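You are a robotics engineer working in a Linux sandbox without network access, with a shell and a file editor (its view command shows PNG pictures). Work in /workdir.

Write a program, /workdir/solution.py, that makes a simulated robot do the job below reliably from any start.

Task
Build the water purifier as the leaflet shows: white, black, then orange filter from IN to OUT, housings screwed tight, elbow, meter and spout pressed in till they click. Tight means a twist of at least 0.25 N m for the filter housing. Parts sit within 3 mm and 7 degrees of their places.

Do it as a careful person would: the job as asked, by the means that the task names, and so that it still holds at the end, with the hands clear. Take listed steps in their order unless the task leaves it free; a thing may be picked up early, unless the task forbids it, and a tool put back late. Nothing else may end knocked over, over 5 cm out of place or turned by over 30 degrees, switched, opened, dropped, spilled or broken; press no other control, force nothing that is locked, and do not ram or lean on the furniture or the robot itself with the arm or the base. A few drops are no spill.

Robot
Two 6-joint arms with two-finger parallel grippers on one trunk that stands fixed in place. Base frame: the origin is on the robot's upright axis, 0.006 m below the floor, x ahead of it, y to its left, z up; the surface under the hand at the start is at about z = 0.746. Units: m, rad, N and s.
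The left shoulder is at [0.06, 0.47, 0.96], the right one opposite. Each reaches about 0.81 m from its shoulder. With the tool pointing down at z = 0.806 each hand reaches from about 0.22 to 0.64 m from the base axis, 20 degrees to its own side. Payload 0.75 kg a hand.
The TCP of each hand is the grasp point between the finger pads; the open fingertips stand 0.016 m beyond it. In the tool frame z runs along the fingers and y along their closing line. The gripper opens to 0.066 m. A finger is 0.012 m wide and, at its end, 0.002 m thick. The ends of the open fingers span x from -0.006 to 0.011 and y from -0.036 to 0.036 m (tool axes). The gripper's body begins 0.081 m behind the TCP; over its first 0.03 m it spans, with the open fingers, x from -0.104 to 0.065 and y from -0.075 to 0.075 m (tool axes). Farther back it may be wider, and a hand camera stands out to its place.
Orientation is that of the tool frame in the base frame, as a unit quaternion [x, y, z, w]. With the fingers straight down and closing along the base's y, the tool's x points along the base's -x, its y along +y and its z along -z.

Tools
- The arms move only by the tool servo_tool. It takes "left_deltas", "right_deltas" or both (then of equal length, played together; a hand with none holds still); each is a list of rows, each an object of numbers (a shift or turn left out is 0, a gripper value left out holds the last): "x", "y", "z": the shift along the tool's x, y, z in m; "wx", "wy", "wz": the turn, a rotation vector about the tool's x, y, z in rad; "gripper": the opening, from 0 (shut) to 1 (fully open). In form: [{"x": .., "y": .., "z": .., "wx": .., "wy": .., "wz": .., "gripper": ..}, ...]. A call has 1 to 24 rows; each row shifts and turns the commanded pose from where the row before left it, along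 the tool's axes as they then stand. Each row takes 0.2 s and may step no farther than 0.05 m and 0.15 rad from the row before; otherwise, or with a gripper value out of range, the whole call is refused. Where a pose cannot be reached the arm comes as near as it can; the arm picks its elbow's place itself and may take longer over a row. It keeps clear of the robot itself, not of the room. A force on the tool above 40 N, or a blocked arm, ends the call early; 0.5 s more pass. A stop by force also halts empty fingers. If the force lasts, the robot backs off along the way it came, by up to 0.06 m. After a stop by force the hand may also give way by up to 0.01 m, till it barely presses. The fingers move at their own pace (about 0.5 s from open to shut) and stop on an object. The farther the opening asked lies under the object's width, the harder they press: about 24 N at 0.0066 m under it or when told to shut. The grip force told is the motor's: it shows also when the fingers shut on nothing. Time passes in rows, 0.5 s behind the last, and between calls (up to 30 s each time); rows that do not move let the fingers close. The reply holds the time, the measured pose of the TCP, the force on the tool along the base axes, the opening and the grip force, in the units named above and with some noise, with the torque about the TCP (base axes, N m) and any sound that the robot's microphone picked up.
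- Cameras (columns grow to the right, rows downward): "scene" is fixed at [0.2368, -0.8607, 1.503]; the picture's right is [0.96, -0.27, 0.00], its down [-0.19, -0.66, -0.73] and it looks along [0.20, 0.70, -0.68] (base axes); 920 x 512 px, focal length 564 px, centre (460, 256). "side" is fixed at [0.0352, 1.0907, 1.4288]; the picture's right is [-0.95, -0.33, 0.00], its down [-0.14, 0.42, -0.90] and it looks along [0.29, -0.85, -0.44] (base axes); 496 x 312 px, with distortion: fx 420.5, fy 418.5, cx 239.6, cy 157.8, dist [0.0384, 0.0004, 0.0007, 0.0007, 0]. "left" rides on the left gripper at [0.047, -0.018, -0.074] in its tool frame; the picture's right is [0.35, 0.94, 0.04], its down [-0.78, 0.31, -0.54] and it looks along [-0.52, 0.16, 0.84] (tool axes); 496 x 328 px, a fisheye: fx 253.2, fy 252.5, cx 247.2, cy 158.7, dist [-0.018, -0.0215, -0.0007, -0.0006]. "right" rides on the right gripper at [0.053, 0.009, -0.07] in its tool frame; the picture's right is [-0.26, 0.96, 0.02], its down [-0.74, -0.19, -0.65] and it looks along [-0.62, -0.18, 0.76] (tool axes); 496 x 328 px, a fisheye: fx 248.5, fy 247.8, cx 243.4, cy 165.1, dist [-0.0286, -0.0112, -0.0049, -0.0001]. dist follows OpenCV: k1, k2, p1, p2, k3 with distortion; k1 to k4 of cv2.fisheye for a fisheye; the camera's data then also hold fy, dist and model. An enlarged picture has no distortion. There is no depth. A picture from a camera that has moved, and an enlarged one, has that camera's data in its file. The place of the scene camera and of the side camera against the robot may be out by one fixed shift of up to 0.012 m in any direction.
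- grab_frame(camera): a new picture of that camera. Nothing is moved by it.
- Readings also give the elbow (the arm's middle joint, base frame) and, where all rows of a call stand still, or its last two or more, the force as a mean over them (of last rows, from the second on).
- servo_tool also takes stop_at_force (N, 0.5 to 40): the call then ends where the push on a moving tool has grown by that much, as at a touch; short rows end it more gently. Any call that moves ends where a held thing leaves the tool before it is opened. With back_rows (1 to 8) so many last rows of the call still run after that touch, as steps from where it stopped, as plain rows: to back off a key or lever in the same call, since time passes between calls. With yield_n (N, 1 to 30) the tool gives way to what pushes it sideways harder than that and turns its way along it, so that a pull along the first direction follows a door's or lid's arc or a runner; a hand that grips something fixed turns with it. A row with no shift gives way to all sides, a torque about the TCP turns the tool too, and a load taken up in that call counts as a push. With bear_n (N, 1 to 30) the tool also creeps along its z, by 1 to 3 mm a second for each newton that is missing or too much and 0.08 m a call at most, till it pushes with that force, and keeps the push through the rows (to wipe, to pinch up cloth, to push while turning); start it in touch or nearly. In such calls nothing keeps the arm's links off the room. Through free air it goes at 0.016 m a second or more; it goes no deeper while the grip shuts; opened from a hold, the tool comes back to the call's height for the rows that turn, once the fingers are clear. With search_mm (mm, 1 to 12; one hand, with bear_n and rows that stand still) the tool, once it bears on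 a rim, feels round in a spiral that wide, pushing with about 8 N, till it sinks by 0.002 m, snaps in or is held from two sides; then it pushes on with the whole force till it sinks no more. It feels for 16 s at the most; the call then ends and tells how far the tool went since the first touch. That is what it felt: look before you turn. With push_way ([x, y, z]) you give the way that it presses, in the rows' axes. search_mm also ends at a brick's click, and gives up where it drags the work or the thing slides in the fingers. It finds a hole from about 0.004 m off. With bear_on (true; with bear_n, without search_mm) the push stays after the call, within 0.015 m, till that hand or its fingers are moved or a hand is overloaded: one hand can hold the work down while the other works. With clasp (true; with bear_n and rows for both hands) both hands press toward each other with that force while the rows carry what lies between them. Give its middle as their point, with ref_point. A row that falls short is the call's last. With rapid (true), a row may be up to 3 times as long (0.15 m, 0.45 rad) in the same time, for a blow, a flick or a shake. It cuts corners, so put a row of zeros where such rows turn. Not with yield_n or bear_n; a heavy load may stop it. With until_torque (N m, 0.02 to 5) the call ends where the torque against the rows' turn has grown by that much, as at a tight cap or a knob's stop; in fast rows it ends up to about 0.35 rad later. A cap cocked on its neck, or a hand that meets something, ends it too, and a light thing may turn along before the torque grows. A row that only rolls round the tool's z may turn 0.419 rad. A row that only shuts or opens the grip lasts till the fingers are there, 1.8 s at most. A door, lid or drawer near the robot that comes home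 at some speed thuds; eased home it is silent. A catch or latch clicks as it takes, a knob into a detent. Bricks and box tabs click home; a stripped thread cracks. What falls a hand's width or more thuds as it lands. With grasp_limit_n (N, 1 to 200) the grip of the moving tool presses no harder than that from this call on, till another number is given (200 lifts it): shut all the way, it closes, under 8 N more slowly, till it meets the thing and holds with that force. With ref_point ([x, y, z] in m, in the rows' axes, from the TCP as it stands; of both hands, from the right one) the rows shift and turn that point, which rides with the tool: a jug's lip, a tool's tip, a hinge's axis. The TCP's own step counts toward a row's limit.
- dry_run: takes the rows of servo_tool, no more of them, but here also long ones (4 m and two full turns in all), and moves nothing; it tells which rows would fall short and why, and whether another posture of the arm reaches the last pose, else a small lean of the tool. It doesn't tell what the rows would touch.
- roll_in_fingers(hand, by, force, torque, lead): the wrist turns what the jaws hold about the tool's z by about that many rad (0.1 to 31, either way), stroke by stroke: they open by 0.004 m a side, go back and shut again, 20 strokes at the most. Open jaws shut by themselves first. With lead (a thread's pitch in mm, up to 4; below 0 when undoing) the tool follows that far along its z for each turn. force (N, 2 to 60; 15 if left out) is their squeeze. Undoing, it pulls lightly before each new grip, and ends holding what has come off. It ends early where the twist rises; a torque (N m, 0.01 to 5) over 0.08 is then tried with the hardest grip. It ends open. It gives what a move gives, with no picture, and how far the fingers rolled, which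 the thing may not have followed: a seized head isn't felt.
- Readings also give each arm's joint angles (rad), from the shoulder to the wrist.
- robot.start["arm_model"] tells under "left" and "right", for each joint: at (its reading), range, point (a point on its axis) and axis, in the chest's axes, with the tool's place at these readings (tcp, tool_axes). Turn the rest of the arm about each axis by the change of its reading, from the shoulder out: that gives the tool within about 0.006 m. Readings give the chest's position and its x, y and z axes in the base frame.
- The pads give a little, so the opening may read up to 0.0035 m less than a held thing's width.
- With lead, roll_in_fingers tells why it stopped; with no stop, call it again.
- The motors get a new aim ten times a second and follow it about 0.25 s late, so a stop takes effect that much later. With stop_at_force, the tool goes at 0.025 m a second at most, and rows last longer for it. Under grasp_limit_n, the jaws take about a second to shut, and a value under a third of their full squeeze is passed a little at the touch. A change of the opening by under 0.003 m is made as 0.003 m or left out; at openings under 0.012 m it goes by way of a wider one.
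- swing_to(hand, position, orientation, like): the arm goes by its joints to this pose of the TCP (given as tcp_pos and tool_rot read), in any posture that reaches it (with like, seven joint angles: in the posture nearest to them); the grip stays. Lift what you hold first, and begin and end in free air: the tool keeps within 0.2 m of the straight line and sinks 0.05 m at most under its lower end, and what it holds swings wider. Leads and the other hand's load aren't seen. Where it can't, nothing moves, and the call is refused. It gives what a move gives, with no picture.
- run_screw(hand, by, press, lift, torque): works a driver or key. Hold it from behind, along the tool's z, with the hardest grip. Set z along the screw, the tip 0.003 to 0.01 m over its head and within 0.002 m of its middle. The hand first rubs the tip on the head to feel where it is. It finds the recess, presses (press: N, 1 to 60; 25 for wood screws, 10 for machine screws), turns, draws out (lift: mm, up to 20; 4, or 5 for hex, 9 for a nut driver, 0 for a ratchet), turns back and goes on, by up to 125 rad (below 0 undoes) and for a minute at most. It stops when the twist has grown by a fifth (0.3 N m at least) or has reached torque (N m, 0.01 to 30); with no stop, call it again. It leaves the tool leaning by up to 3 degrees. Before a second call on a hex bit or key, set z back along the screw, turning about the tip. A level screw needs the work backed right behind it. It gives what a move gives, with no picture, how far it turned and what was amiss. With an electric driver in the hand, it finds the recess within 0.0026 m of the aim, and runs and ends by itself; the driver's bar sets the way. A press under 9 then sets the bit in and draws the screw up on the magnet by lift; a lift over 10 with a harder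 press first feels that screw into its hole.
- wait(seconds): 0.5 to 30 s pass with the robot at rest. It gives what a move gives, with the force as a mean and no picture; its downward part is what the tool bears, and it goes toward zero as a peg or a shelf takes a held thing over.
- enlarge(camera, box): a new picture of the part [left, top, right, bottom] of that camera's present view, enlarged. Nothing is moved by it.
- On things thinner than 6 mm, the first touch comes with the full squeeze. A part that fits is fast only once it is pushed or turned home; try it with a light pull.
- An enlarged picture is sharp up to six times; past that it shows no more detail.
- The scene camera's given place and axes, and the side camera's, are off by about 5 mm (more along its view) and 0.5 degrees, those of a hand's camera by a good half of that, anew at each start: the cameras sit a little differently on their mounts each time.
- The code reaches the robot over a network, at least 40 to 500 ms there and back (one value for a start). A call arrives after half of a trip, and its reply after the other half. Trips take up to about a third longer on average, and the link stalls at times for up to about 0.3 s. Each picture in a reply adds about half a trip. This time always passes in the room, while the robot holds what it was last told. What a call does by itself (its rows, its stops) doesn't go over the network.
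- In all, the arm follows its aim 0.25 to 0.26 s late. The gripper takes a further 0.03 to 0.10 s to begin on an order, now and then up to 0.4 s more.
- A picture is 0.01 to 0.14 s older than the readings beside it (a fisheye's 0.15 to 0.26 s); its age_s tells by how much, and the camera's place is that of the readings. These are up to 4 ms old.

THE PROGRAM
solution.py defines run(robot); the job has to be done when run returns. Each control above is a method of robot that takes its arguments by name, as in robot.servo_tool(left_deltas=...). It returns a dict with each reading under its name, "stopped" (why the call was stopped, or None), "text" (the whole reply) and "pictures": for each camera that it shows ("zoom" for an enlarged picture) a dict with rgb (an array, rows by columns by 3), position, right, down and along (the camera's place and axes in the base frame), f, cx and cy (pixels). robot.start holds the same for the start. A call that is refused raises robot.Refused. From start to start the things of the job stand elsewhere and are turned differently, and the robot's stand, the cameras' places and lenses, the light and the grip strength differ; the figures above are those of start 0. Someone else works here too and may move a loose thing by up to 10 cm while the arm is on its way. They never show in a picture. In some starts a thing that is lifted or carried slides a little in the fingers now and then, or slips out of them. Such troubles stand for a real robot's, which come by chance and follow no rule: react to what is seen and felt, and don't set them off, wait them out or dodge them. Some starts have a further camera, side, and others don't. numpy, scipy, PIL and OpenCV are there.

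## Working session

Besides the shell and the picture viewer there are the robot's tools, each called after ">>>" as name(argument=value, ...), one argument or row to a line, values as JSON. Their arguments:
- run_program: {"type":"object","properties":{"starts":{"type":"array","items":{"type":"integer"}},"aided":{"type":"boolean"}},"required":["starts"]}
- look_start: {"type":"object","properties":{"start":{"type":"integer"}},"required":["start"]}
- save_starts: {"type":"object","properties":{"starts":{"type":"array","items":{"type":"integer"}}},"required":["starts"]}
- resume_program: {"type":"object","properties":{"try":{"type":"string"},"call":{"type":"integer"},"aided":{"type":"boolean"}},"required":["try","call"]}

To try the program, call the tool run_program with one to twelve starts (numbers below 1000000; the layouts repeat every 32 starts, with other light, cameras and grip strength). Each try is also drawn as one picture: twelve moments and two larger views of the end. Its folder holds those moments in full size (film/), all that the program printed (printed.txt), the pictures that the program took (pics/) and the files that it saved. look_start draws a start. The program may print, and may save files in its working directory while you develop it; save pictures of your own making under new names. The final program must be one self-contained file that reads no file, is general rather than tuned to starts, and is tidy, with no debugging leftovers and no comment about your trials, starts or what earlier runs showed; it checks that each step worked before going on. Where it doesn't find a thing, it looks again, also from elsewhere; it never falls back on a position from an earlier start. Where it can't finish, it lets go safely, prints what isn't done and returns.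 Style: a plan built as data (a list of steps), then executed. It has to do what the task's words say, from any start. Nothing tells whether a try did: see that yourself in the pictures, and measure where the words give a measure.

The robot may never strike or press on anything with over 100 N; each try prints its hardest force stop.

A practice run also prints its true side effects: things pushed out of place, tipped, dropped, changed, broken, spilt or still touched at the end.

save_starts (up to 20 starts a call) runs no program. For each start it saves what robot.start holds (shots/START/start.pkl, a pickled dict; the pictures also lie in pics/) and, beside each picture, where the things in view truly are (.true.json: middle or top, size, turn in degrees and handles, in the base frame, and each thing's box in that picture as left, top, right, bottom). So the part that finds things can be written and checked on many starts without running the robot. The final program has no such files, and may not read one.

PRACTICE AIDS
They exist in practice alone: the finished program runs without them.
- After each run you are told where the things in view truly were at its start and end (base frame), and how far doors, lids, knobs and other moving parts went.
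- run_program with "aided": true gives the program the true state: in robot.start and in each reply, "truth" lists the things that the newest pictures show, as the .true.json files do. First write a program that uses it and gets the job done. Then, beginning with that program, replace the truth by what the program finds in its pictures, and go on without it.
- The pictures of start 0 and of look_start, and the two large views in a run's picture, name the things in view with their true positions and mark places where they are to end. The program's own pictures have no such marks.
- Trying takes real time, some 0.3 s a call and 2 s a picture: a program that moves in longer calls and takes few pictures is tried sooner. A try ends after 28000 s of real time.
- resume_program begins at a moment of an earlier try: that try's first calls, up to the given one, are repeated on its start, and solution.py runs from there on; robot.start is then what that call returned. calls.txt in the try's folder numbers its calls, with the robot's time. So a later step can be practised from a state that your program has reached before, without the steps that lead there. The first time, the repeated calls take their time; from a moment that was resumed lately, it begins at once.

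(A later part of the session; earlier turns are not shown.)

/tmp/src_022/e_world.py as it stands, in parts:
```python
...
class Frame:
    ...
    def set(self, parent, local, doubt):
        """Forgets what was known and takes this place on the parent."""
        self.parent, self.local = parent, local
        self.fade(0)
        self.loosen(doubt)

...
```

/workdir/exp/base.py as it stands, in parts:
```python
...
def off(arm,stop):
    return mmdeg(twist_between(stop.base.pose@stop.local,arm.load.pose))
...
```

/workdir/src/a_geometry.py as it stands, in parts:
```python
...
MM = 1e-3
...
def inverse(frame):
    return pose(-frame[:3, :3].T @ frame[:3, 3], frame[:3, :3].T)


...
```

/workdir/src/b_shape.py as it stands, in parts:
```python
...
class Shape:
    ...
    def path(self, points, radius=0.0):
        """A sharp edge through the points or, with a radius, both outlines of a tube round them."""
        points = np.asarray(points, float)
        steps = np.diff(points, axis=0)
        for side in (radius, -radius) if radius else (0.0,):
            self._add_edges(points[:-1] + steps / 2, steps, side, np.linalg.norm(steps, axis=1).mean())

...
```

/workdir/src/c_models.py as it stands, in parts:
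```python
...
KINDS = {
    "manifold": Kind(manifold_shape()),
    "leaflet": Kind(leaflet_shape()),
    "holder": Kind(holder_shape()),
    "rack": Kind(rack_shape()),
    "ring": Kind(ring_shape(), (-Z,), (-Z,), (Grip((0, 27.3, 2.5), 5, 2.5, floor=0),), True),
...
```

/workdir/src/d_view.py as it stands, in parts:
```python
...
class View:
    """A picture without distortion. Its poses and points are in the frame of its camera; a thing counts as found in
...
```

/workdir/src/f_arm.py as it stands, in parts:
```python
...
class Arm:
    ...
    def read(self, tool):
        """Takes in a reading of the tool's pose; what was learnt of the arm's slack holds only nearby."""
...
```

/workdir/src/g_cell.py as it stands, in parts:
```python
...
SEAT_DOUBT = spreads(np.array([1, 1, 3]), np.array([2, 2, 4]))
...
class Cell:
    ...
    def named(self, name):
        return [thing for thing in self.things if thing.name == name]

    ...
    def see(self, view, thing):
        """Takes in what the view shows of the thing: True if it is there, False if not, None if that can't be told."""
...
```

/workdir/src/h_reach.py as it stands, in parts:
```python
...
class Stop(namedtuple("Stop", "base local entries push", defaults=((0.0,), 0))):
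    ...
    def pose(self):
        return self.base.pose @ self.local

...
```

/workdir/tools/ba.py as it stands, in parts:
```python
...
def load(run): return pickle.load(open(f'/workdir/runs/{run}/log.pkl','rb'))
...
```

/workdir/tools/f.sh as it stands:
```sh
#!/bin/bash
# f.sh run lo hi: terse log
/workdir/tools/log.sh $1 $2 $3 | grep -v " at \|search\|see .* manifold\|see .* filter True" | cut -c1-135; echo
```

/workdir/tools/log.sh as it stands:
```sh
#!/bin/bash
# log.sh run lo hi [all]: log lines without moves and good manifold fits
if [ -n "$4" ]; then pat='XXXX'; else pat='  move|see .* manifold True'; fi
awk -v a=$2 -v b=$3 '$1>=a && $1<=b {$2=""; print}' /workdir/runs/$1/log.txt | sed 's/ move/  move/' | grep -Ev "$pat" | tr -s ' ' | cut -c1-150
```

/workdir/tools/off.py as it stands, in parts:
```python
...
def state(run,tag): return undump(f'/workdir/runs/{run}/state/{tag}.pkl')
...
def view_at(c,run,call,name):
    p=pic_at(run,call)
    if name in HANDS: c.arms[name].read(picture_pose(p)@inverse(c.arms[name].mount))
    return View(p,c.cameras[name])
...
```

```bash
cd /workdir && cat > /tmp/t3.py <<'E'
exec(open('/workdir/tools/off.py').read())
for run in sorted(os.listdir('/workdir/runs')):
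    if not run.startswith(('027','033','035','037','038')) or not os.path.exists(f'/workdir/runs/{run}/moves.pkl'): continue
    moves=pickle.load(open(f'/workdir/runs/{run}/moves.pkl','rb'))
    L=open(f'/workdir/runs/{run}/log.txt').readlines()
    ats={int(l.split()[0]):l.split('[')[1].split(']')[0].split() for l in L if '  at [' in l}
    seen=[(int(l.split()[0]),l.split('[')[1].split()[2]) for l in L if 'SEEN plug True' in l]
    out=[];cur={}
    for i,d in enumerate(moves):
        if d['load']=='plug' and d['push'] and d['push']>0 and d['call'] in ats:
            cur[d['push']]=float(ats[d['call']][2])-102.5
            if moves[i+1]['push']==0:
                s=next((z for n,z in seen if n>d['call']),0)
                out.append(' '.join('%.1f'%cur.get(p,99) for p in (6,12,18,24))+' F%.0f =%.1f'%(d['F'][2],float(s)-102.5)); cur={}
    print(run[:3],run[9:].rjust(3),' | '.join(out))
E
python3 /tmp/t3.py; grep -n "class Drive" -A62 src/f_arm.py
```

```text
027  16 5.1 3.1 1.9 1.6 F27 =0.2 | 5.1 3.1 2.7 2.3 F27 =2.2 | 4.7 2.5 1.1 0.7 F30 =0.8
027  17 0.7 0.6 0.5 0.3 F31 =0.1 | 5.1 -0.2 -0.5 -1.0 F24 =0.1 | 3.2 0.8 -0.3 -0.4 F29 =0.2
027  18 3.5 0.3 -0.4 -0.2 F26 =0.3 | 2.9 -0.3 -0.5 -0.5 F26 =0.3 | 1.5 0.4 0.3 0.2 F26 =0.4
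027  19 3.7 0.3 -0.3 -1.4 F32 =0.3 | 2.1 0.1 -1.3 -1.2 F26 =0.2 | 0.8 0.2 0.1 -0.2 F27 =0.1
027  20 4.1 2.3 0.4 -1.8 F24 =0.5 | 3.9 0.1 0.5 -0.1 F24 =0.0
027  21 6.8 2.6 1.4 0.7 F29 =0.1 | 5.7 0.9 0.3 0.1 F23 =0.2 | 3.5 1.2 -0.1 -0.5 F31 =0.3
033  28 0.7 0.0 -0.4 -0.7 F23 =0.4 | 5.3 5.0 0.6 -1.7 F30 =0.3 | 3.9 1.3 0.1 -0.7 F26 =0.3
033  47 0.9 -0.5 -0.9 -1.4 F24 =0.6 | 4.8 -0.1 -1.6 -1.6 F24 =0.2 | 5.0 0.4 -0.5 -0.6 F27 =0.8
033  55 5.5 1.0 -1.1 -1.5 F28 =0.3 | 3.6 1.3 0.4 0.2 F25 =0.3 | 2.8 0.3 0.3 -1.3 F26 =0.1
033  59 2.3 0.0 -0.1 -0.3 F26 =0.3 | 1.4 0.6 0.5 -1.1 F26 =0.1 | 5.1 0.0 -0.1 0.0 F28 =0.0
033  60 4.0 0.7 -0.3 -0.5 F25 =0.2 | 3.2 0.4 -0.5 -0.7 F31 =0.2 | 3.5 0.5 -0.4 -0.5 F29 =0.9
033  63 1.3 0.9 0.6 0.5 F24 =0.6 | 5.3 3.5 -1.7 -3.2 F22 =0.1 | 5.3 2.6 -0.7 -1.0 F26 =0.2
035   0 4.5 2.3 0.5 -0.6 F24 =0.8 | 5.8 1.3 -0.4 -0.6 F34 =0.2 | 1.2 0.0 -0.2 -3.3 F28 =0.0
035   2 6.0 2.7 2.6 2.0 F25 =3.4 | 1.8 1.7 0.7 0.5 F29 =1.0 | 0.4 -0.6 -0.9 -0.7 F24 =0.5 | 1.4 0.6 0.5 -1.0 F30 =0.6
035   3 2.0 1.4 -0.4 -1.8 F31 =0.3 | 0.2 0.1 0.1 -0.3 F26 =0.3 | 4.4 2.2 1.0 -1.0 F31 =0.7
035   7 1.5 -0.4 -0.8 -2.2 F25 =0.0 | 3.7 1.2 -0.5 -1.4 F26 =0.2 | 4.9 -0.2 -1.2 -1.3 F28 =0.3
035   9 1.4 0.5 0.3 0.1 F27 =0.2 | 3.6 1.9 1.7 -0.2 F22 =0.2 | 4.3 1.7 1.8 1.8 F26 =1.4
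037 100 3.5 0.4 0.0 -0.1 F30 =0.6 | 5.9 0.1 -0.1 -0.5 F24 =0.4 | 5.1 0.7 0.7 -1.0 F23 =0.4
037 101 5.6 1.5 0.0 -0.1 F26 =0.2 | 2.5 1.9 0.2 0.0 F27 =0.5 | 5.4 0.3 -1.3 -1.3 F27 =0.3
037 102 6.2 0.9 0.8 -0.5 F31 =0.9 | 5.6 1.5 0.0 0.0 F26 =0.3 | 5.2 0.7 -0.2 -0.4 F26 =0.2
037 104 3.4 -1.3 -1.6 -1.8 F28 =0.3 | 5.3 1.1 0.5 -4.7 F23 =1.0 | 2.3 0.0 -0.4 -0.9 F29 =0.1
037 106 3.8 3.7 0.5 -0.7 F29 =0.6 | 2.5 1.7 1.5 1.5 F26 =0.8 | 1.8 1.3 1.4 1.3 F24 =0.5
037 107 0.4 0.3 0.3 0.3 F19 =0.1 | 2.6 0.1 0.1 0.2 F23 =0.0 | 3.6 1.3 0.3 0.0 F27 =0.1
037  92 3.7 2.5 2.1 1.6 F26 =2.4 | 2.4 2.7 1.8 1.4 F29 =1.4 | 3.4 3.2 2.9 2.8 F22 =2.8 | 2.4 2.1 1.3 1.1 F29 =1.5 | 4.7 2.5 2.3 2.1 F26 =2.2
037  95 3.4 -0.2 -0.2 -0.9 F25 =0.6 | 1.1 0.1 0.1 -2.6 F26 =1.4 | 2.2 0.7 0.8 -3.2 F27 =0.1
038 108 2.3 1.3 0.9 -1.1 F23 =-0.1 | 5.7 1.0 -0.4 -0.4 F23 =0.4 | 5.5 2.5 0.0 -2.8 F26 =0.8
038 109 5.9 1.2 -0.9 -1.4 F32 =0.3 | 5.3 0.6 -0.8 -1.2 F32 =0.1 | 3.6 -0.3 0.2 -1.6 F23 =0.2
038 110 3.4 -0.2 -0.1 -0.1 F27 =0.2 | 3.2 0.3 0.2 0.1 F25 =0.2 | 4.3 1.1 1.1 0.4 F31 =0.3
038 111 3.6 0.9 0.8 -4.9 F25 =0.9 | 4.2 1.4 -0.3 -1.1 F24 =1.4 | 0.6 0.4 0.3 -0.9 F28 =0.4
038 112 3.5 0.1 -0.2 -1.0 F26 =0.4 | 3.0 0.8 -1.6 -4.1 F22 =0.8 | 3.4 1.5 -2.5 -4.2 F22 =0.3
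038 113 3.3 0.2 0.0 -0.4 F28 =0.0 | 3.0 0.0 -0.1 -0.7 F24 =0.3 | 4.3 0.4 0.0 -0.1 F24 =0.2
038 132 4.5 3.0 2.7 2.5 F27 =-4.9 | 3.6 2.4 2.5 1.9 F24 =2.6 | 2.6 2.6 2.3 1.5 F27 =1.9 | 6.0 2.2 1.9 1.7 F29 =-4.9
038 138 0.6 0.2 0.2 -2.0 F24 =0.6 | 1.9 1.8 -0.4 -2.6 F25 =0.5 | 3.4 0.5 -1.2 -6.0 F18 =0.2
66:class Drive:
67-    """Learns how far an arm's joints trail their aims, and aims so that they arrive."""
68-
69-    def __init__(self, side, q):
70-        self.side = side
71-        self.command = tool_at(side, q + sag(side, q))
72-        self.bias, self.friction, self.way = np.zeros(6), FRICTION.copy(), np.zeros(6)
73-        self.covariance = np.diag(np.square(np.r_[np.full(6, 3e-3), 0.25 * FRICTION, np.zeros(6)]))
74-        self.lose_command(q)
75-
76-    def lose_command(self, q):
77-        """The commanded pose is known only roughly, as at the start or after a stop."""
78-        self.command, self.way = tool_at(self.side, q + sag(self.side, q)), np.zeros(6)
79-        self.doubt_command(spreads(6, 1))
80-
81-    def doubt_command(self, doubt):
82-        to_origin = lever(-self.command[:3, 3])
83-        self.covariance[12:, 12:] += to_origin @ doubt @ to_origin.T
84-
85-    def rows(self, q, path, push):
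86-        """The rows that take the joints from q through the postures, with a downward push of the tool."""
87-        rows = []
88-        for before, goal in zip([q] + list(path), path):
89-            self.way = np.where(np.abs(goal - before) > 0.7e-3, np.sign(goal - before), self.way)
90-            aim = goal + sag(self.side, goal) + self.bias + self.friction * self.way
91-            target = tool_at(self.side, aim - joint_rates(self.side, goal)[2] * push / STIFFNESS)
92-            twist, count = twist_between(self.command, target), int(step_size(self.command, target)) + 1
93-            for _ in range(count):
94-                local = both(self.command[:3, :3].T) @ twist / count
95-                rows.append(dict(zip(ROW_KEYS, local.round(6).tolist())))
96-                self.command = nudged(self.command, twist / count)
97-        return rows
98-
99-    def learn(self, before, q):
100-        """Takes in where the joints came to rest after a move, unless something must have held the tool up."""
101-        travel = min(0.03 + np.abs(q - before).sum(), 1)
102-        self.covariance[:6, :6] += np.diag(np.square(1e-3 * np.array([1, 3, 2.5, 2, 2, 1.5]))) * travel
103-        rates = joint_rates(self.side, q)
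104-        miss = twist_between(tool_at(self.side, q + sag(self.side, q) + self.bias + self.friction * self.way),
105-                             self.command)
106-        slopes = np.c_[rates, rates * self.way, -lever(self.command[:3, 3])]
107-        noise = JITTER + rates @ np.diag(np.square(self.friction * (1.12 - np.abs(self.way)))) @ rates.T
108-        spread = slopes @ self.covariance @ slopes.T + noise
109-        excess = np.abs(miss[:3]) - 4 * np.sqrt(np.diag(spread)[:3])
110-        if excess.max() > 0.01 or (miss[2] < 0 and excess[2] > 2.5 * MM):
111-            self.doubt_command(spreads(norm(miss[:3]) / MM, norm(miss[3:]) / DEG))
112-            return False
113-        gain = np.linalg.solve(spread, slopes @ self.covariance).T
114-        step = gain @ miss
115-        self.covariance -= gain @ slopes @ self.covariance
116-        self.bias += step[:6]
117-        self.friction = np.clip(self.friction + step[6:12], 0.3 * FRICTION, 2.5 * FRICTION)
118-        self.command = nudged(self.command, step[12:], np.zeros(3))
119-        return True
120-
121-
122-class Arm:
123-    """One arm. Its postures are the true joint angles, as far as they are known. Its work is the part that it last
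124-    went for, its way out the opening and the shift that free its fingers; it shuns the frames of the hand at which
125-    something went wrong."""
126-
127-    def __init__(self, estimate, side, start):
128-        self.side, self.work, self.load, self.opening = side, None, None, FULL_OPENING
```

```bash
cd /workdir && cat > /tmp/t4.py <<'E'
exec(open('/workdir/tools/off.py').read())
run='038_start132'
moves=pickle.load(open(f'/workdir/runs/{run}/moves.pkl','rb'))
oldfit=View.fit
def fit(v,shape,place,expected,*a,**k):
    f=oldfit(v,shape,place,expected,*a,**k)
    if shape is KINDS['plug'].shape: print('   guess',(inverse(expected)@place)[:3,3]/MM,'->',f and ((inverse(expected)@f.pose)[:3,3]/MM,'e%.2f c%.2f s%.2f n%.0f'%(f.edge_share,f.colour_share,f.seen_share,f.count)))
    return f
View.fit=fit
for tag,n,cam,col in (('s11',340,'side','white'),('s13',439,'right','orange'),('s13',440,'side','orange'),('s12',380,'side','black')):
    w=state(run,tag); c=w.cell; f=c.named(col+' filter')[0]; t=[p for p in c.named('plug') if p.parent is f][0]
    t.set(f,pose(.0865*Z),SEAT_DOUBT)
    v=view_at(c,run,n,cam); print(n,cam); print(c.see(v,t),t.local[:3,3]/MM)
E
python3 /tmp/t4.py; tools/log.sh 038_start132 434 440 all | cut -c1-130
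```

```text
340 side
   guess [ 0.1  0.2 -5.2] -> (array([-0. ,  0.1, -5.3]), 'e0.83 c1.00 s0.33 n22')
True [ 0.   0.2 81.5]
439 right
   guess [ 0.6 -0.4 -4.7] -> (array([ 0.1, -0.4, -5.4]), 'e0.59 c0.54 s0.53 n40')
   guess [ 0.3 -0.4 -2.6] -> (array([ 0.1, -0.6, -5. ]), 'e0.62 c0.54 s0.53 n40')
   guess [-2.4 -0.4 -8.6] -> None
True [ 0.4 -0.4 82.2]
440 side
   guess [ 0.2 -0.2 -5.5] -> (array([ 0.2,  0. , -5.6]), 'e0.77 c0.99 s0.33 n23')
True [ 0.2 -0.1 81.1]
380 side
   guess [-0.5  0.2 -5. ] -> (array([-0. ,  0.1, -5.1]), 'e0.79 c1.00 s0.34 n23')
True [-0.1  0.2 81.5]
434 move right 1 err [-0.1 0. 1. 0.1 -0. -0. ] F [-11.5 -3.2 1.1] T [0.09, -0.09, -0.12] op 22.5 push 0
434 at [ 0.2 -89.4 105.2 -0. 0.1 -20.2]
436 move right 1 err [ 1.2 0.2 1.3 0. -0. 0.2] F [ 8.7 2.4 -3.8] T [0.03, 0.12, 0.08] op 37.5 push 0
437 move right 1 err [ 1. -0.1 -0.2 -0. -0. 0. ] F [ 2.6 0.3 -5.2] T [0.09, -0.24, -0.14] op 37.5 push 0
438 move right 3 err [ 1.4 -0.4 0. -0.3 0.1 -0.1] F [ 2.2 0.6 -5.4] T [-0.1, -0.24, -0.12] op 37.5 push 0
439 see right orange filter True e0.94 c0.99 s0.41 [ 0.1 0.4 0.8 -0.2 -0. -0. ]
439 see right plug True e0.55 c0.54 s0.55 [-0.2 -4.1 0.6 -1.1 -0. -0.8]
440 see side orange filter True e0.98 c0.98 s0.48 [-0.1 0.1 -0. 0.2 -0. 0.2]
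440 see side plug True e0.82 c1.00 s0.34 [-0.3 1.4 1. -0.5 0.4 -0.9]
440 SEEN plug True [ 0.2 -89.5 97.6 -0.8 -0.2 -20.1]
440 STEP 14 set aside the parts that would get out of reach
440 LEG housing 5.8 0.6s left tilt 30>30 w57 from [564. 113.2 765.3] to [476. 210.1 29.4] yaw -120 False
440 LEG housing 4.7 2.4s right tilt 30>90 w57 from [426. 103.8 765.3] to [ 0. -90. 11.] yaw 50 True
440 LEG spout 2.7 0.2s right tilt 31>30 w12 from [300.2 90.9 796. ] to [ -78. -125. 21.] yaw 180 True
440 STEP 15 see that the black filter stands upright
```

```bash
cd /workdir && sed -i 's/t.set(f,pose(.0865\*Z),SEAT_DOUBT)/t.set(f,pose(.0925*Z),SEAT_DOUBT)/' /tmp/t4.py && python3 /tmp/t4.py; tools/log.sh 038_start111 560 590 all | grep -v "see " | cut -c1-170; tools/log.sh 038_start111 1105 1185 all | grep -v "see .* manifold" | cut -c1-130
```

```text
340 side
   guess [ 0.   0.1 -3.6] -> (array([-0. ,  0. , -3.9]), 'e0.94 c0.32 s0.65 n45')
True [ 0.   0.1 88.8]
439 right
   guess [ 0.4 -0.4 -3.1] -> (array([ 0. , -0.5, -4.2]), 'e1.00 c0.17 s0.85 n67')
   guess [-2.5 -0.4 -6.8] -> (array([ 0.1, -0.5, -4.2]), 'e1.00 c0.17 s0.85 n67')
   guess [ 0.6 -0.4 -4.7] -> (array([ 0. , -0.5, -4.2]), 'e1.00 c0.17 s0.85 n67')
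True [ 0.2 -0.5 88.7]
440 side
   guess [ 0.1 -0.2 -4. ] -> (array([ 0.3, -0.1, -4.2]), 'e0.98 c0.43 s0.67 n48')
True [ 0.2 -0.1 88.4]
380 side
   guess [-0.5  0.2 -3.5] -> (array([-0.1,  0.2, -3.7]), 'e0.97 c0.41 s0.67 n47')
True [-0.1  0.1 88.9]
560 move left 1 err [-1.1 -0.1 -6.9 0.2 0.4 -0.2] F [ 4.8 -5.1 -10.4] T [-0.3, -0.36, -0.02] op 36.7 push 0
560 at [ -2. 88.8 27.9 1.3 1.2 -11.8]
561 move left 1 err [-1.2 0.1 -7.1 0.2 0.4 -0.2] F [ 4.3 -5.2 -11.2] T [-0.31, -0.36, 0.02] op 36.7 push 0
561 at [ -2.1 89. 29.8 1.3 1.2 -11.8]
562 move left 1 err [-0.3 0.6 -0.7 -0. 0.1 -0.1] F [ 0.9 -1.6 -6.2] T [-0.21, -0.24, 0.01] op 36.7 push 0
562 at [ -0.6 89.3 38. 0.9 1.4 -11.7]
563 move left 1 err [-0.8 0.9 -1.7 -0.1 0.1 -0.2] F [ 1.5 -1.9 -5.8] T [-0.21, -0.22, -0.02] op 36.7
563 at [ -1.3 89.6 48.9 1. 1.4 -11.8]
564 INHAND white filter [ 0.1 0.1 -0.2 -0.3 0.3 0. ]
576 TROUBLE something held the left arm up
576 FAILMOVE left 262 [-0. -4.5 17.9 0.2 0. 0.1] dq [ -7.1 9.5 -77.4 2.6 70.7 -9.2] q [-0.73, 0.75, 0.95, 0.01, 1.45, -2.55] F [-13.3, 11.4, -2.9]
576 LEG white filter 2.3 0.0s left held tilt 1>0 w37 from [466.5 100.7 880.2] to [ 0. 90. 16.] yaw -10 True
586 move left 218 err [ 2.2 -1.7 -3.8 1. -0.6 -0.3] F [-1.5 2. 0.6] T [0.17, 0.06, 0.0] op 36.4
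587 move left 1 err [-1.5 -0.4 -0.5 0.1 -0.2 -0.2] F [ 14.3 -15.1 -1. ] T [0.28, 0.17, 0.04] op 36.4
587 at [ -1.1 89.7 43.5 -0.2 -0.2 -10.2]
1105 move right 1 err [0.1 1.1 0.7 0.3 0. 0. ] F [ 0.5 1.1 -5.9] T [0.13, -0.2, 0.05] op 25.7 push 0
1106 move right 6 err [-0.7 1.4 0.7 0.3 0.1 0.6] F [ 1. 2.6 -5.9] T [0.16, -0.17, -0.01] op 25.7 push 0
1108 move right 32 err [ 0.9 -0.3 2.8 -0.5 -0.3 0.1] F [ 3.4 -6. 3.2] T [-0.16, -0.15, 0.03] op 25.7
1109 see scene spout True e0.77 c0.70 s0.79 [-0.1 -0.1 0.4 0.1 6.4 6.3]
1110 see side spout True e0.74 c0.70 s0.79 [-0.1 -0.2 0.3 0.3 3.2 1.4]
1113 move right 33 err [ 0.3 -0.1 -1.8 -0.1 0.5 0.1] F [-14.4 -6.2 -6.8] T [0.0, -0.24, -0.08] op 65.6
1114 see right spout True e0.69 c0.70 s0.81 [ 0.1 -0.5 2.1 0.9 -7.1 5.7]
1116 move right 18 err [-0.8 -0.6 0.6 0.4 -0.1 0.1] F [4.1 5.6 4.5] T [-0.17, 0.2, 0.04] op 65.6
1117 see right spout True e0.73 c0.70 s0.81 [ 0.2 -0.2 1.4 -1.2 -8. 7.8]
1119 move right 22 err [-0.7 -0.1 -0.3 -0.3 -0.1 -0. ] F [ -7.7 -15.2 -7. ] T [0.14, -0.12, 0.01] op 65.6
1120 see right spout True e0.82 c0.70 s0.86 [-0.1 -0.1 -0.1 -1.8 -4.7 7.8]
1120 SEEN spout True [ -78. -124.9 20.9 -0. 0.1 170.9]
1120 LEG spout 2.6 1.9s right tilt 0>0 w12 from [344.3 -94.6 839.4] to [ -78. -125. 24.] yaw 180 True
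1123 move right 37 err [-0.7 0.6 0.8 0.1 0. -0.1] F [ 4.4 6.5 -1. ] T [0.12, -0.09, -0.03] op 25.7
1124 see right spout True e0.92 c0.70 s0.89 [-0.6 0.4 0.6 -0.6 -1.1 1.4]
1125 move right 1 err [ 0.5 -0.5 -1.4 -0.3 0.1 0. ] F [0.4 0.8 3.2] T [-0.18, 0.07, -0.01] op 25.7
1126 move right 5 err [ 0.1 -0.7 0.2 -0. -0.2 -0. ] F [0.6 0.7 3.8] T [-0.16, 0.17, 0.0] op 25.7
1127 see right spout True e0.92 c0.70 s0.84 [ 0. 0.2 0.4 0.4 0.9 -0.8]
1128 move right 2 err [ 0.2 -0.2 0. 0.2 -0.1 -0.1] F [1. 2.2 3. ] T [-0.23, 0.17, 0.0] op 25.7
1129 move right 1 err [ 0.2 0.2 -0.9 0.1 0. -0.1] F [0.8 1. 3. ] T [-0.19, 0.14, -0.03] op 25.7
1130 move right 1 err [-0.1 -0.2 -0. 0.2 -0. -0.1] F [-0.1 -0.3 3.9] T [-0.19, 0.14, 0.0] op 25.7
1131 CLOSED spout op 10.5 of 11.8 [ 0. 0.3 0. 0.2 -0. 0.1]
1132 move right 1 err [-0.3 -0.2 -8.4 -0.2 0.2 0.6] F [ 5.2 6.5 -20.3] T [0.24, -0.23, 0.04] op 10.5 push 0
1132 at [ -79.1 -124.8 21.5 0.1 0.4 170.7]
1133 move right 1 err [-0.1 -0. 1. 0.2 -0.2 0.2] F [ 8.3 10.5 -1.8] T [-0.21, 0.26, -0.02] op 10.5 push 0
1133 at [ -78.6 -124.2 21.5 -0.1 -0.1 170.3]
1134 move right 1 err [-0.5 -0.1 -6.3 -0.2 0. 0.3] F [ 2.1 2.3 -21. ] T [0.19, -0.23, 0.01] op 10.5 push -6
1134 at [ -79.2 -124.7 24.2 0. 0.4 170.4]
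1135 move right 1 err [-0.5 -0.1 -8.9 -0.2 0.2 0.1] F [ 4.5 6.3 -21.2] T [0.17, -0.25, 0.11] op 10.5 push -6
1135 at [ -79.3 -124.7 24.3 0.1 0.4 170.2]
1136 move right 1 err [-0.5 0. 1.1 0.3 -0.2 0. ] F [ 8. 10.5 -1.5] T [-0.24, 0.28, -0.02] op 10.5 push 0
1136 at [ -79. -124.1 24.4 -0.1 -0.2 170.1]
1137 move right 1 err [-0.7 -0.1 -5.7 -0.2 0.2 0.2] F [ 6. 8. -21.6] T [-0.03, 0.01, 0.04] op 10.5 push -12
1137 at [ -79.4 -124.8 27.6 0.2 0.4 170.3]
1138 move right 1 err [-0.9 -0. -8.3 -0.2 0.3 0.3] F [ 5.2 8.2 -23.7] T [0.23, -0.22, 0.04] op 10.5 push -12
1138 at [ -79.8 -124.7 28.3 0.3 0.3 170.4]
1139 move right 1 err [-0.7 0. 0.8 0.1 -0.1 0.1] F [ 7.3 11.4 -2. ] T [-0.27, 0.2, 0.01] op 10.5 push 0
1139 at [ -79.3 -124.3 28.1 -0.1 0. 170.3]
1140 move right 1 err [-0.6 0.1 -3.5 -0.5 0.5 0.1] F [ 1.3 2.6 -23.1] T [0.23, -0.14, 0.06] op 10.5 push -18
1140 at [ -79.6 -124.8 33.8 0.4 0.7 170.2]
1141 move right 1 err [-0.6 0.1 -8.9 -0.5 0.5 0.1] F [ 16.7 22.6 -22.1] T [-0.02, 0.03, 0.05] op 10.5 push -18
1141 at [ -79.6 -124.8 33.9 0.4 0.7 170.2]
1142 move right 1 err [-0.5 0.1 0.8 0. 0. 0.2] F [ 5.7 9. -2.6] T [-0.17, 0.05, 0.07] op 10.5 push 0
1142 at [ -79.1 -124.3 33.7 0. 0.1 170.3]
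1143 move right 1 err [-0.4 0.2 -3.7 -0.5 0.3 -0.1] F [ 5.8 8. -25.5] T [-0.03, 0.06, -0.03] op 10.5 push -24
1143 at [ -79.2 -124.7 39.2 0.2 0.7 170. ]
1145 move right 2 err [ 1.2 0.7 1.1 0.2 -0.2 -0.1] F [-3.4 -5.5 0.8] T [0.13, -0.15, 0.03] op 25.7 push 0
1146 move right 1 err [-0.7 -0.3 -1.2 -0.1 0.3 0.3] F [ 1.6 0.7 -5.1] T [0.14, -0.2, 0.0] op 25.7 push 0
1147 move right 6 err [-1.1 -0.7 -0.6 -0.1 0.3 0. ] F [ 1.9 1.4 -5.6] T [0.18, -0.12, 0.0] op 25.7 push 0
1147 TROUBLE the spout sits askew and does not come out again
1149 move right 5 err [-0.2 -0. -1.1 -0. -0. 0.4] F [-10.6 -7.7 -2.5] T [0.04, -0.24, -0.01] op 65.6
1154 LOCATED spout True [343.4 -93.4 857.7] [341.7 -96.3 840.5] [-0. 0. 1.]
1156 move right 31 err [ 0. 0.7 1.4 -0.2 -0.4 -0.1] F [ 2.4 -4.1 1.3] T [-0.16, -0.17, 0.02] op 65.6
1157 see scene spout True e0.79 c0.70 s0.80 [-1.3 0.4 1. -0.8 5.4 4.7]
1158 see side spout True e0.76 c0.70 s0.79 [-1.3 0.8 0.6 -1.1 7.4 2.8]
1161 move right 33 err [ 1.4 0.6 -2.1 -0.2 0.4 -0.2] F [-14.5 -5.7 -7. ] T [-0.02, -0.17, -0.08] op 65.6
1162 see right spout True e0.74 c0.70 s0.81 [-0.1 -1.6 0.1 -0.4 -6.4 4.7]
1164 move right 18 err [-0.1 -0.6 0.3 0.2 -0.2 0.3] F [4.8 5.6 3.9] T [-0.11, 0.18, 0.0] op 65.6
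1165 see right spout True e0.69 c0.70 s0.90 [-0.7 0.4 -0.7 -1.6 -5.8 8.5]
1167 move right 22 err [ 0.5 -0.5 -0.4 -0.2 0. 0.3] F [ -7.8 -15.5 -7.5] T [0.23, -0.1, 0.1] op 65.6
1168 see right spout True e0.87 c0.70 s0.95 [ 2.4 1.4 0.6 -2. -3.9 6.2]
1168 SEEN spout True [ -78.4 -124.7 21.7 0.1 0.3 170.5]
1168 LEG spout 2.5 1.4s right tilt 0>0 w12 from [344.1 -94. 840.3] to [ -78. -125. 24.] yaw 180 True
1170 move right 11 err [-0.5 -0.3 -0.9 -0.1 0.2 -0.2] F [-0.3 -0.9 -3.9] T [0.25, -0.07, -0.04] op 25.7
1171 see right spout True e0.81 c0.70 s1.00 [-0.4 0. -0.6 -0.2 0.1 -0.1]
1172 move right 1 err [ 0.2 1.2 0.2 0.1 -0.1 0.1] F [-0.2 1.4 2.4] T [-0.06, 0.16, -0.04] op 25.7
1173 move right 6 err [ 0.5 1. 0.6 0.1 -0.3 0.4] F [0.4 0.8 3.4] T [-0.22, 0.11, -0.03] op 25.7
1174 see right spout True e0.75 c0.70 s0.87 [ 0.5 -0.4 0.1 0.1 0.1 -0.2]
1175 move right 2 err [0.3 0.2 0.7 0.1 0.1 0.1] F [0.9 1.1 3.7] T [-0.27, 0.1, 0.04] op 25.7
1176 move right 1 err [-0.1 -0.1 -0. -0.1 0.1 -0.1] F [0.5 0.8 2.6] T [-0.21, 0.1, 0.02] op 25.7
1177 move right 1 err [ 0.4 0.4 0.6 -0.1 0.1 -0.1] F [0.7 1.1 3.5] T [-0.25, 0.09, 0.01] op 25.7
1178 CLOSED spout op 10.5 of 11.8 [-0.2 0.5 -0.6 0.1 0.1 0.1]
1179 move right 1 err [-0.4 0. -7.9 -0.2 0.2 -0.3] F [ 2.9 2.3 -19.1] T [0.28, -0.31, 0.04] op 10.5 push 0
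1179 at [ -79.3 -124.2 22.8 0.2 0.5 170.3]
1180 move right 1 err [-0.1 0.3 0.9 -0.1 0. -0.2] F [ 6.3 8.8 -1.2] T [-0.23, 0.16, -0.07] op 10.5 push 0
1180 at [ -78.9 -123.8 22.7 0.1 0.5 170.4]
1181 move right 1 err [-0.6 -0. -6.6 -0.3 0.5 -0.1] F [ 1.6 3.2 -21.7] T [0.27, -0.36, 0.06] op 10.7 push -6
1181 at [ -79.6 -124.4 25.3 0.5 0.7 170.6]
1182 move right 1 err [-0.6 -0. -8.6 -0.3 0.5 0. ] F [ 14.6 19.6 -17.7] T [-0.03, 0.09, -0.09] op 10.5 push -6
1182 at [ -79.6 -124.4 25.7 0.5 0.7 170.7]
1183 move right 1 err [-0.4 0.1 0.9 -0.2 0.2 -0.1] F [ 4.5 5.3 -2.4] T [-0.05, -0.05, 0.04] op 10.5 push 0
1183 at [ -79.3 -124. 25.5 0.2 0.5 170.6]
1184 move right 1 err [-0.3 -0. -6.2 -0.5 0.4 0. ] F [ 1.1 1.9 -22.3] T [0.23, -0.31, 0.03] op 10.7 push -12
1184 at [ -79.3 -124.4 28.4 0.4 0.8 170.7]
1185 move right 1 err [-0.3 0. -8.9 -0.4 0.5 0.1] F [ 7.7 11.7 -22.4] T [0.27, -0.35, 0.0] op 10.5 push -12
1185 at [ -79.4 -124.4 28.6 0.5 0.8 170.7]
```

```bash
cd /workdir && tools/log.sh 038_start111 1020 1104 all | grep -v "see .* manifold" | awk '!/move/ || $1>1090' | cut -c1-130; echo ...; tools/f.sh 038_start111 1186 1400 | grep -v "see "; echo; tools/f.sh 038_start111 540 640
```

```text
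1020 at [-78.5 47.2 19.7 -0.1 -0.2 69.9]
1021 at [-78.8 44.7 15.4 0.1 -0.2 70.1]
1022 at [-78.1 43.9 12.2 -0. 0.2 70.1]
1023 at [-78. 44. 9.1 0. 0. 70. ]
1024 at [-77.8 44.2 6.4 0. 0. 70. ]
1025 at [-77.9 44.3 4. 0.1 0.1 70. ]
1026 at [-77.8 44.4 3.8 -0.1 -0. 70. ]
1027 at [-77.7 44.4 3.8 -0. -0.1 69.8]
1028 at [-77.6 44.5 3.7 -0. -0.1 69.8]
1029 SOUND snap
1029 at [-77.8 44.9 2.4 -0.1 0. 69.8]
1030 at [-78.3 44.7 2.2 0.1 -0. 69.8]
1035 see left meter True e1.00 c0.73 s1.00 [-0.1 -0.1 0.9 0.1 0. 0.2]
1036 see scene meter True e0.97 c0.71 s0.83 [ 0.1 -0.3 0. 0.1 0.1 -0.1]
1037 see side meter True e0.91 c0.65 s0.77 [-0. 0.1 0.1 -0.4 -0. -0. ]
1037 SEEN meter True [-78.1 45. 2.7 0. -0. 70. ]
1037 STEP 26 click the spout into OUT
1037 LEG spout 3.3 0.4s left tilt 41>40 w12 from [364.9 223.3 795.1] to [ -78. -125. 24.] yaw 180 True
1040 see left spout True e0.86 c0.70 s0.78 [-0.1 0.7 0.1 0.2 -1.5 0.8]
1043 see left spout True e0.71 c0.70 s0.68 [ 0.3 0.4 -0. 0. -0.9 0.3]
1047 CLOSED spout op 10.5 of 11.8 [-0.5 0.2 -0.6 -0.2 0.1 -0.1]
1051 see left spout True e0.68 c0.70 s0.75 [-0.1 -0.3 -2.9 3.7 2.4 -0.4]
1051 INHAND spout [ 0.1 -1.2 -0.3 3.1 0.6 -0.6]
1051 LEG spout 2.5 0.0s left held tilt 41>43 w12 from [365.7 221.9 830.6] to [ -78. -125. 24.] yaw 180 True
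1053 at [ -77.7 -125.1 51.1 -0.1 -0.1 179.9]
1055 see scene spout True e0.96 c0.70 s0.19 [ 0.6 -1.6 1.7 2.5 0.4 -0.6]
1056 see side spout True e0.94 c0.70 s0.48 [ 0.2 -0.1 -0.1 -0.4 -0. -0.6]
1057 see left spout True e0.73 c0.70 s0.76 [ 0.5 -0.8 0.8 -0.2 -0.1 0.5]
1057 INHAND spout [ 0.1 -0.1 0.4 -1.5 -0.1 0.1]
1058 at [ -77.2 -124.4 46.2 0.1 0.1 -179.9]
1059 at [ -76.6 -124.7 44.5 -0.2 0. -179.9]
1060 at [ -77.8 -125.4 40.6 -0.2 0.2 -179.9]
1061 at [ -78.6 -125.4 37.1 0.1 -0. 179.9]
1062 at [ -78.6 -125.8 34. -0.1 0.2 179.7]
1063 at [ -78.2 -124.9 30.7 -0. -0.1 180. ]
1064 at [ -78.6 -125.7 27.7 -0.1 0.2 179.7]
1065 at [ -78.7 -125.5 24.7 -0. 0.1 179.7]
1066 at [ -78.2 -125. 22.1 -0. 0.1 179.9]
1067 at [ -78.2 -125.3 21.4 0.1 0. -179.9]
1074 see scene spout True e0.62 c0.70 s0.77 [ 2.8 6.5 5.1 -2.5 -1.4 1. ]
1075 see side spout True e0.84 c0.70 s0.77 [ 0.1 6.1 2.1 -4.9 0.7 4.2]
1079 see right spout True e0.71 c0.70 s0.89 [-0.2 0.2 2.2 1.3 -7. 3.4]
1082 see right spout True e0.54 c0.70 s0.81 [ 0.5 -4.1 -0. -1.4 -5.8 2.6]
1085 see right spout True e0.72 c0.70 s0.95 [-2.2 -1.8 0.2 -0.2 1.1 3.4]
1085 SEEN spout True [ -79.2 -124.7 20.5 -2.3 -1.3 177.6]
1085 LEG spout 2.5 1.7s right tilt 3>0 w12 from [340.4 -98.1 838.1] to [ -78. -125. 21.] yaw 180 True
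1089 see right spout True e0.72 c0.70 s0.79 [-1.2 0.6 0.4 0.8 1. -0. ]
1091 move right 5 err [ 0.2 0.5 0.1 -0.1 -0.2 -0.1] F [0.9 0.9 2.5] T [-0.17, 0.19, -0.02] op 26.0
1092 see right spout True e0.73 c0.70 s0.84 [ 0.1 1.1 2.1 1. -0.1 0.2]
1093 move right 2 err [ 0.7 -0.4 0.5 0.2 -0.1 -0.3] F [0.8 1.2 3.3] T [-0.17, 0.21, -0.04] op 26.0
1094 move right 1 err [-1.4 -1.7 -1.6 -0.6 0.5 -0.1] F [-3.5 -3.3 2.5] T [-0.18, 0.15, -0.06] op 26.0
1095 move right 1 err [ 0.1 0.2 0.5 -0.1 -0. 0.2] F [ 0.4 -1. 2.7] T [-0.22, 0.07, 0.01] op 26.0
1096 CLOSED spout op 10.5 of 11.8 [-0. -0.3 -0.5 -0. 0. -0.2]
1096 LEG spout 2.0 0.0s right held tilt 2>0 w12 from [338.5 -94.7 837.8] to [ -78. -125. 21.] yaw 180 True
1097 move right 2 err [-3. 2.4 0.3 0. 0.1 0.1] F [-8.3 -8.3 0.9] T [0.14, -0.17, 0.02] op 10.5 push 0
1098 move right 1 err [-3. 2.7 3.8 0.2 0.2 0.4] F [-2.5 -0.6 7.5] T [-0.28, 0.1, 0.03] op 10.5 push 0
1098 at [ -81.5 -122.5 20.4 0.3 -0.1 -179.6]
1099 move right 1 err [-5.4 4.8 1.7 0.2 0.1 0.5] F [ 0.4 5.5 15.6] T [-0.32, 0.17, -0.01] op 10.5 push 6
1099 at [ -81.3 -122.5 20.1 0.1 -0.2 -179.5]
1100 move right 1 err [-6. 5.5 2. 0.3 0.2 0.7] F [-2.8 -0.2 18.1] T [0.16, -0.05, 0.0] op 10.5 push 12
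1100 at [ -81.4 -122.6 20.1 0.2 -0.2 -179.3]
1101 SOUND snap
1101 move right 1 err [-6.8 5.1 0.6 0.2 0.3 0.6] F [-0.7 4. 22.9] T [-0.15, 0.2, -0.06] op 10.5 push 18
1101 at [ -82.3 -123.2 18.7 0.4 -0.1 -179.4]
1102 move right 1 err [-3.7 2.2 0.2 -0. 0.5 0.4] F [-10.7 -11.1 3.6] T [0.27, -0.14, 0.06] op 10.5 push 0
1102 at [ -82.3 -123.3 18.9 0.5 0.1 -179.6]
1104 move right 1 err [ 0.2 1. 0.8 0.2 -0. -0.2] F [ 0.1 0.6 -5.7] T [0.12, -0.17, 0.02] op 25.7 push 0
...
1189 SOUND pop
1191 INHAND spout [-2.6 1.2 1.7 0.4 1.8 -0.2]
1191 LEG spout 2.0 0.0s right held tilt 1>2 w12 from [341.6 -94.3 871.4] to [ -78. -125. 24.] yaw 180 True
1197 INHAND spout [ 1.3 -0.5 4.7 0.2 -0.1 -0.3]
1223 SEEN spout True [ -78.1 -124.7 20.7 -2.8 0.2 177.4]
1223 LEG spout 2.4 1.4s right tilt 3>0 w12 from [341.1 -96.3 838. ] to [ -78. -125. 21.] yaw 180 True
1234 CLOSED spout op 10.5 of 11.8 [ 0.3 0.2 -0.3 -0.1 0.2 -0.2]
1234 LEG spout 2.0 0.0s right held tilt 3>0 w12 from [338.6 -93.8 838.3] to [ -78. -125. 21.] yaw 180 True
1239 SOUND snap
1258 SEEN spout True [ -78. -125. 21.2 0. 0. -178. ]
1258 STEP 27 take the hands away
1259 DONE
1261 calls 1261 pics 313 sim 2093s cpu 110s mem 283MB


542 see left housing True e0.86 c0.88 s0.90 [ 0.1 -0.9 0.4 0.3 0.2 0.2]
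543 see scene housing True e0.94 c0.88 s0.76 [ 0.1 -0.3 0.1 -0.1 0. 0. ]
544 see side housing True e0.92 c0.88 s0.78 [ 0. -0.3 0.2 0.1 0. -0.1]
544 SEEN housing True [-0.2 0.1 4.8 0.2 -0.3 -0. ]
544 STEP 17 see that the white filter stands upright
546 SEEN white filter True [ 0.1 89.6 16.8 0.6 1.5 -11.8]
546 LEG white filter 2.0 0.1s left tilt 1>0 w38 from [467.2 105.8 829.1] to [ 0. 90. 16.] yaw -50 True
555 CLOSED white filter op 36.7 of 38.5 [-0.2 0.7 -0.9 0.1 0.1 -0.2]
555 LEG white filter 2.0 0.1s left held tilt 1>0 w38 from [466.9 104.9 828.9] to [ 0. 90. 16.] yaw -120 True
564 INHAND white filter [ 0.1 0.1 -0.2 -0.3 0.3 0. ]
576 TROUBLE something held the left arm up
576 FAILMOVE left 262 [-0. -4.5 17.9 0.2 0. 0.1] dq [ -7.1 9.5 -77.4 2.6 70.7 -9.2] q [-0.73, 0.75, 0.95, 0.01, 1.45, -2.55] F [-13.3, 
576 LEG white filter 2.3 0.0s left held tilt 1>0 w37 from [466.5 100.7 880.2] to [ 0. 90. 16.] yaw -10 True
591 INHAND white filter [-0.1 -0.2 -0.2 -0.2 0.3 -0.1]
609 SEEN white filter True [ -0. 89.4 16.3 0.1 0.2 -10.1]
609 STEP 18 screw a housing tight over the white filter
609 LEG housing 2.3 0.1s left tilt 20>70 w59 from [440.8 491.4 764.1] to [ 0. 90. 11.] yaw -110 True
613 see left housing True e0.97 c0.98 s0.95 [ 0.9 -1. -2.2 -0.2 0. -0.3]
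615 see left housing True e0.92 c0.85 s0.91 [-0.2 0.8 -0.6 -0.3 -0.1 0. ]
619 CLOSED housing op 58.1 of 58.6 [-0.7 -0.7 -0.8 0. -0.3 0.1]
623 see left housing True e0.90 c0.78 s0.73 [ 0.8 0.2 -1.1 -0.1 -0.2 0.4]
623 INHAND housing [ 1. 0.2 0.4 -0.4 -0.1 0. ]
623 LEG housing 2.0 0.0s left held tilt 20>70 w59 from [439.6 491.5 799.6] to [ 0. 90. 11.] yaw -80 True
628 see scene housing True e0.98 c0.92 s0.22 [ 0.2 -0.6 0.2 0.6 0.2 -0.3]
629 see side housing True e0.91 c0.70 s0.40 [ 0.2 0.1 0.2 0.2 0.1 -0.3]
630 see left housing True e0.90 c0.88 s0.74 [-0.1 0.4 -0.5 0.4 0.1 0.1]
630 INHAND housing [ 0. -0. -0.1 -0.1 0.3 0. ]
637 see side housing True e0.82 c0.84 s0.39 [ 0.8 -0.1 0.5 0.5 0.2 -0.4]
638 see left housing True e0.89 c0.84 s0.75 [ 0.5 0.7 -0.1 0.2 -0.1 0.4]
638 INHAND housing [-0. 0. -0. -0.1 0.2 0. ]
```

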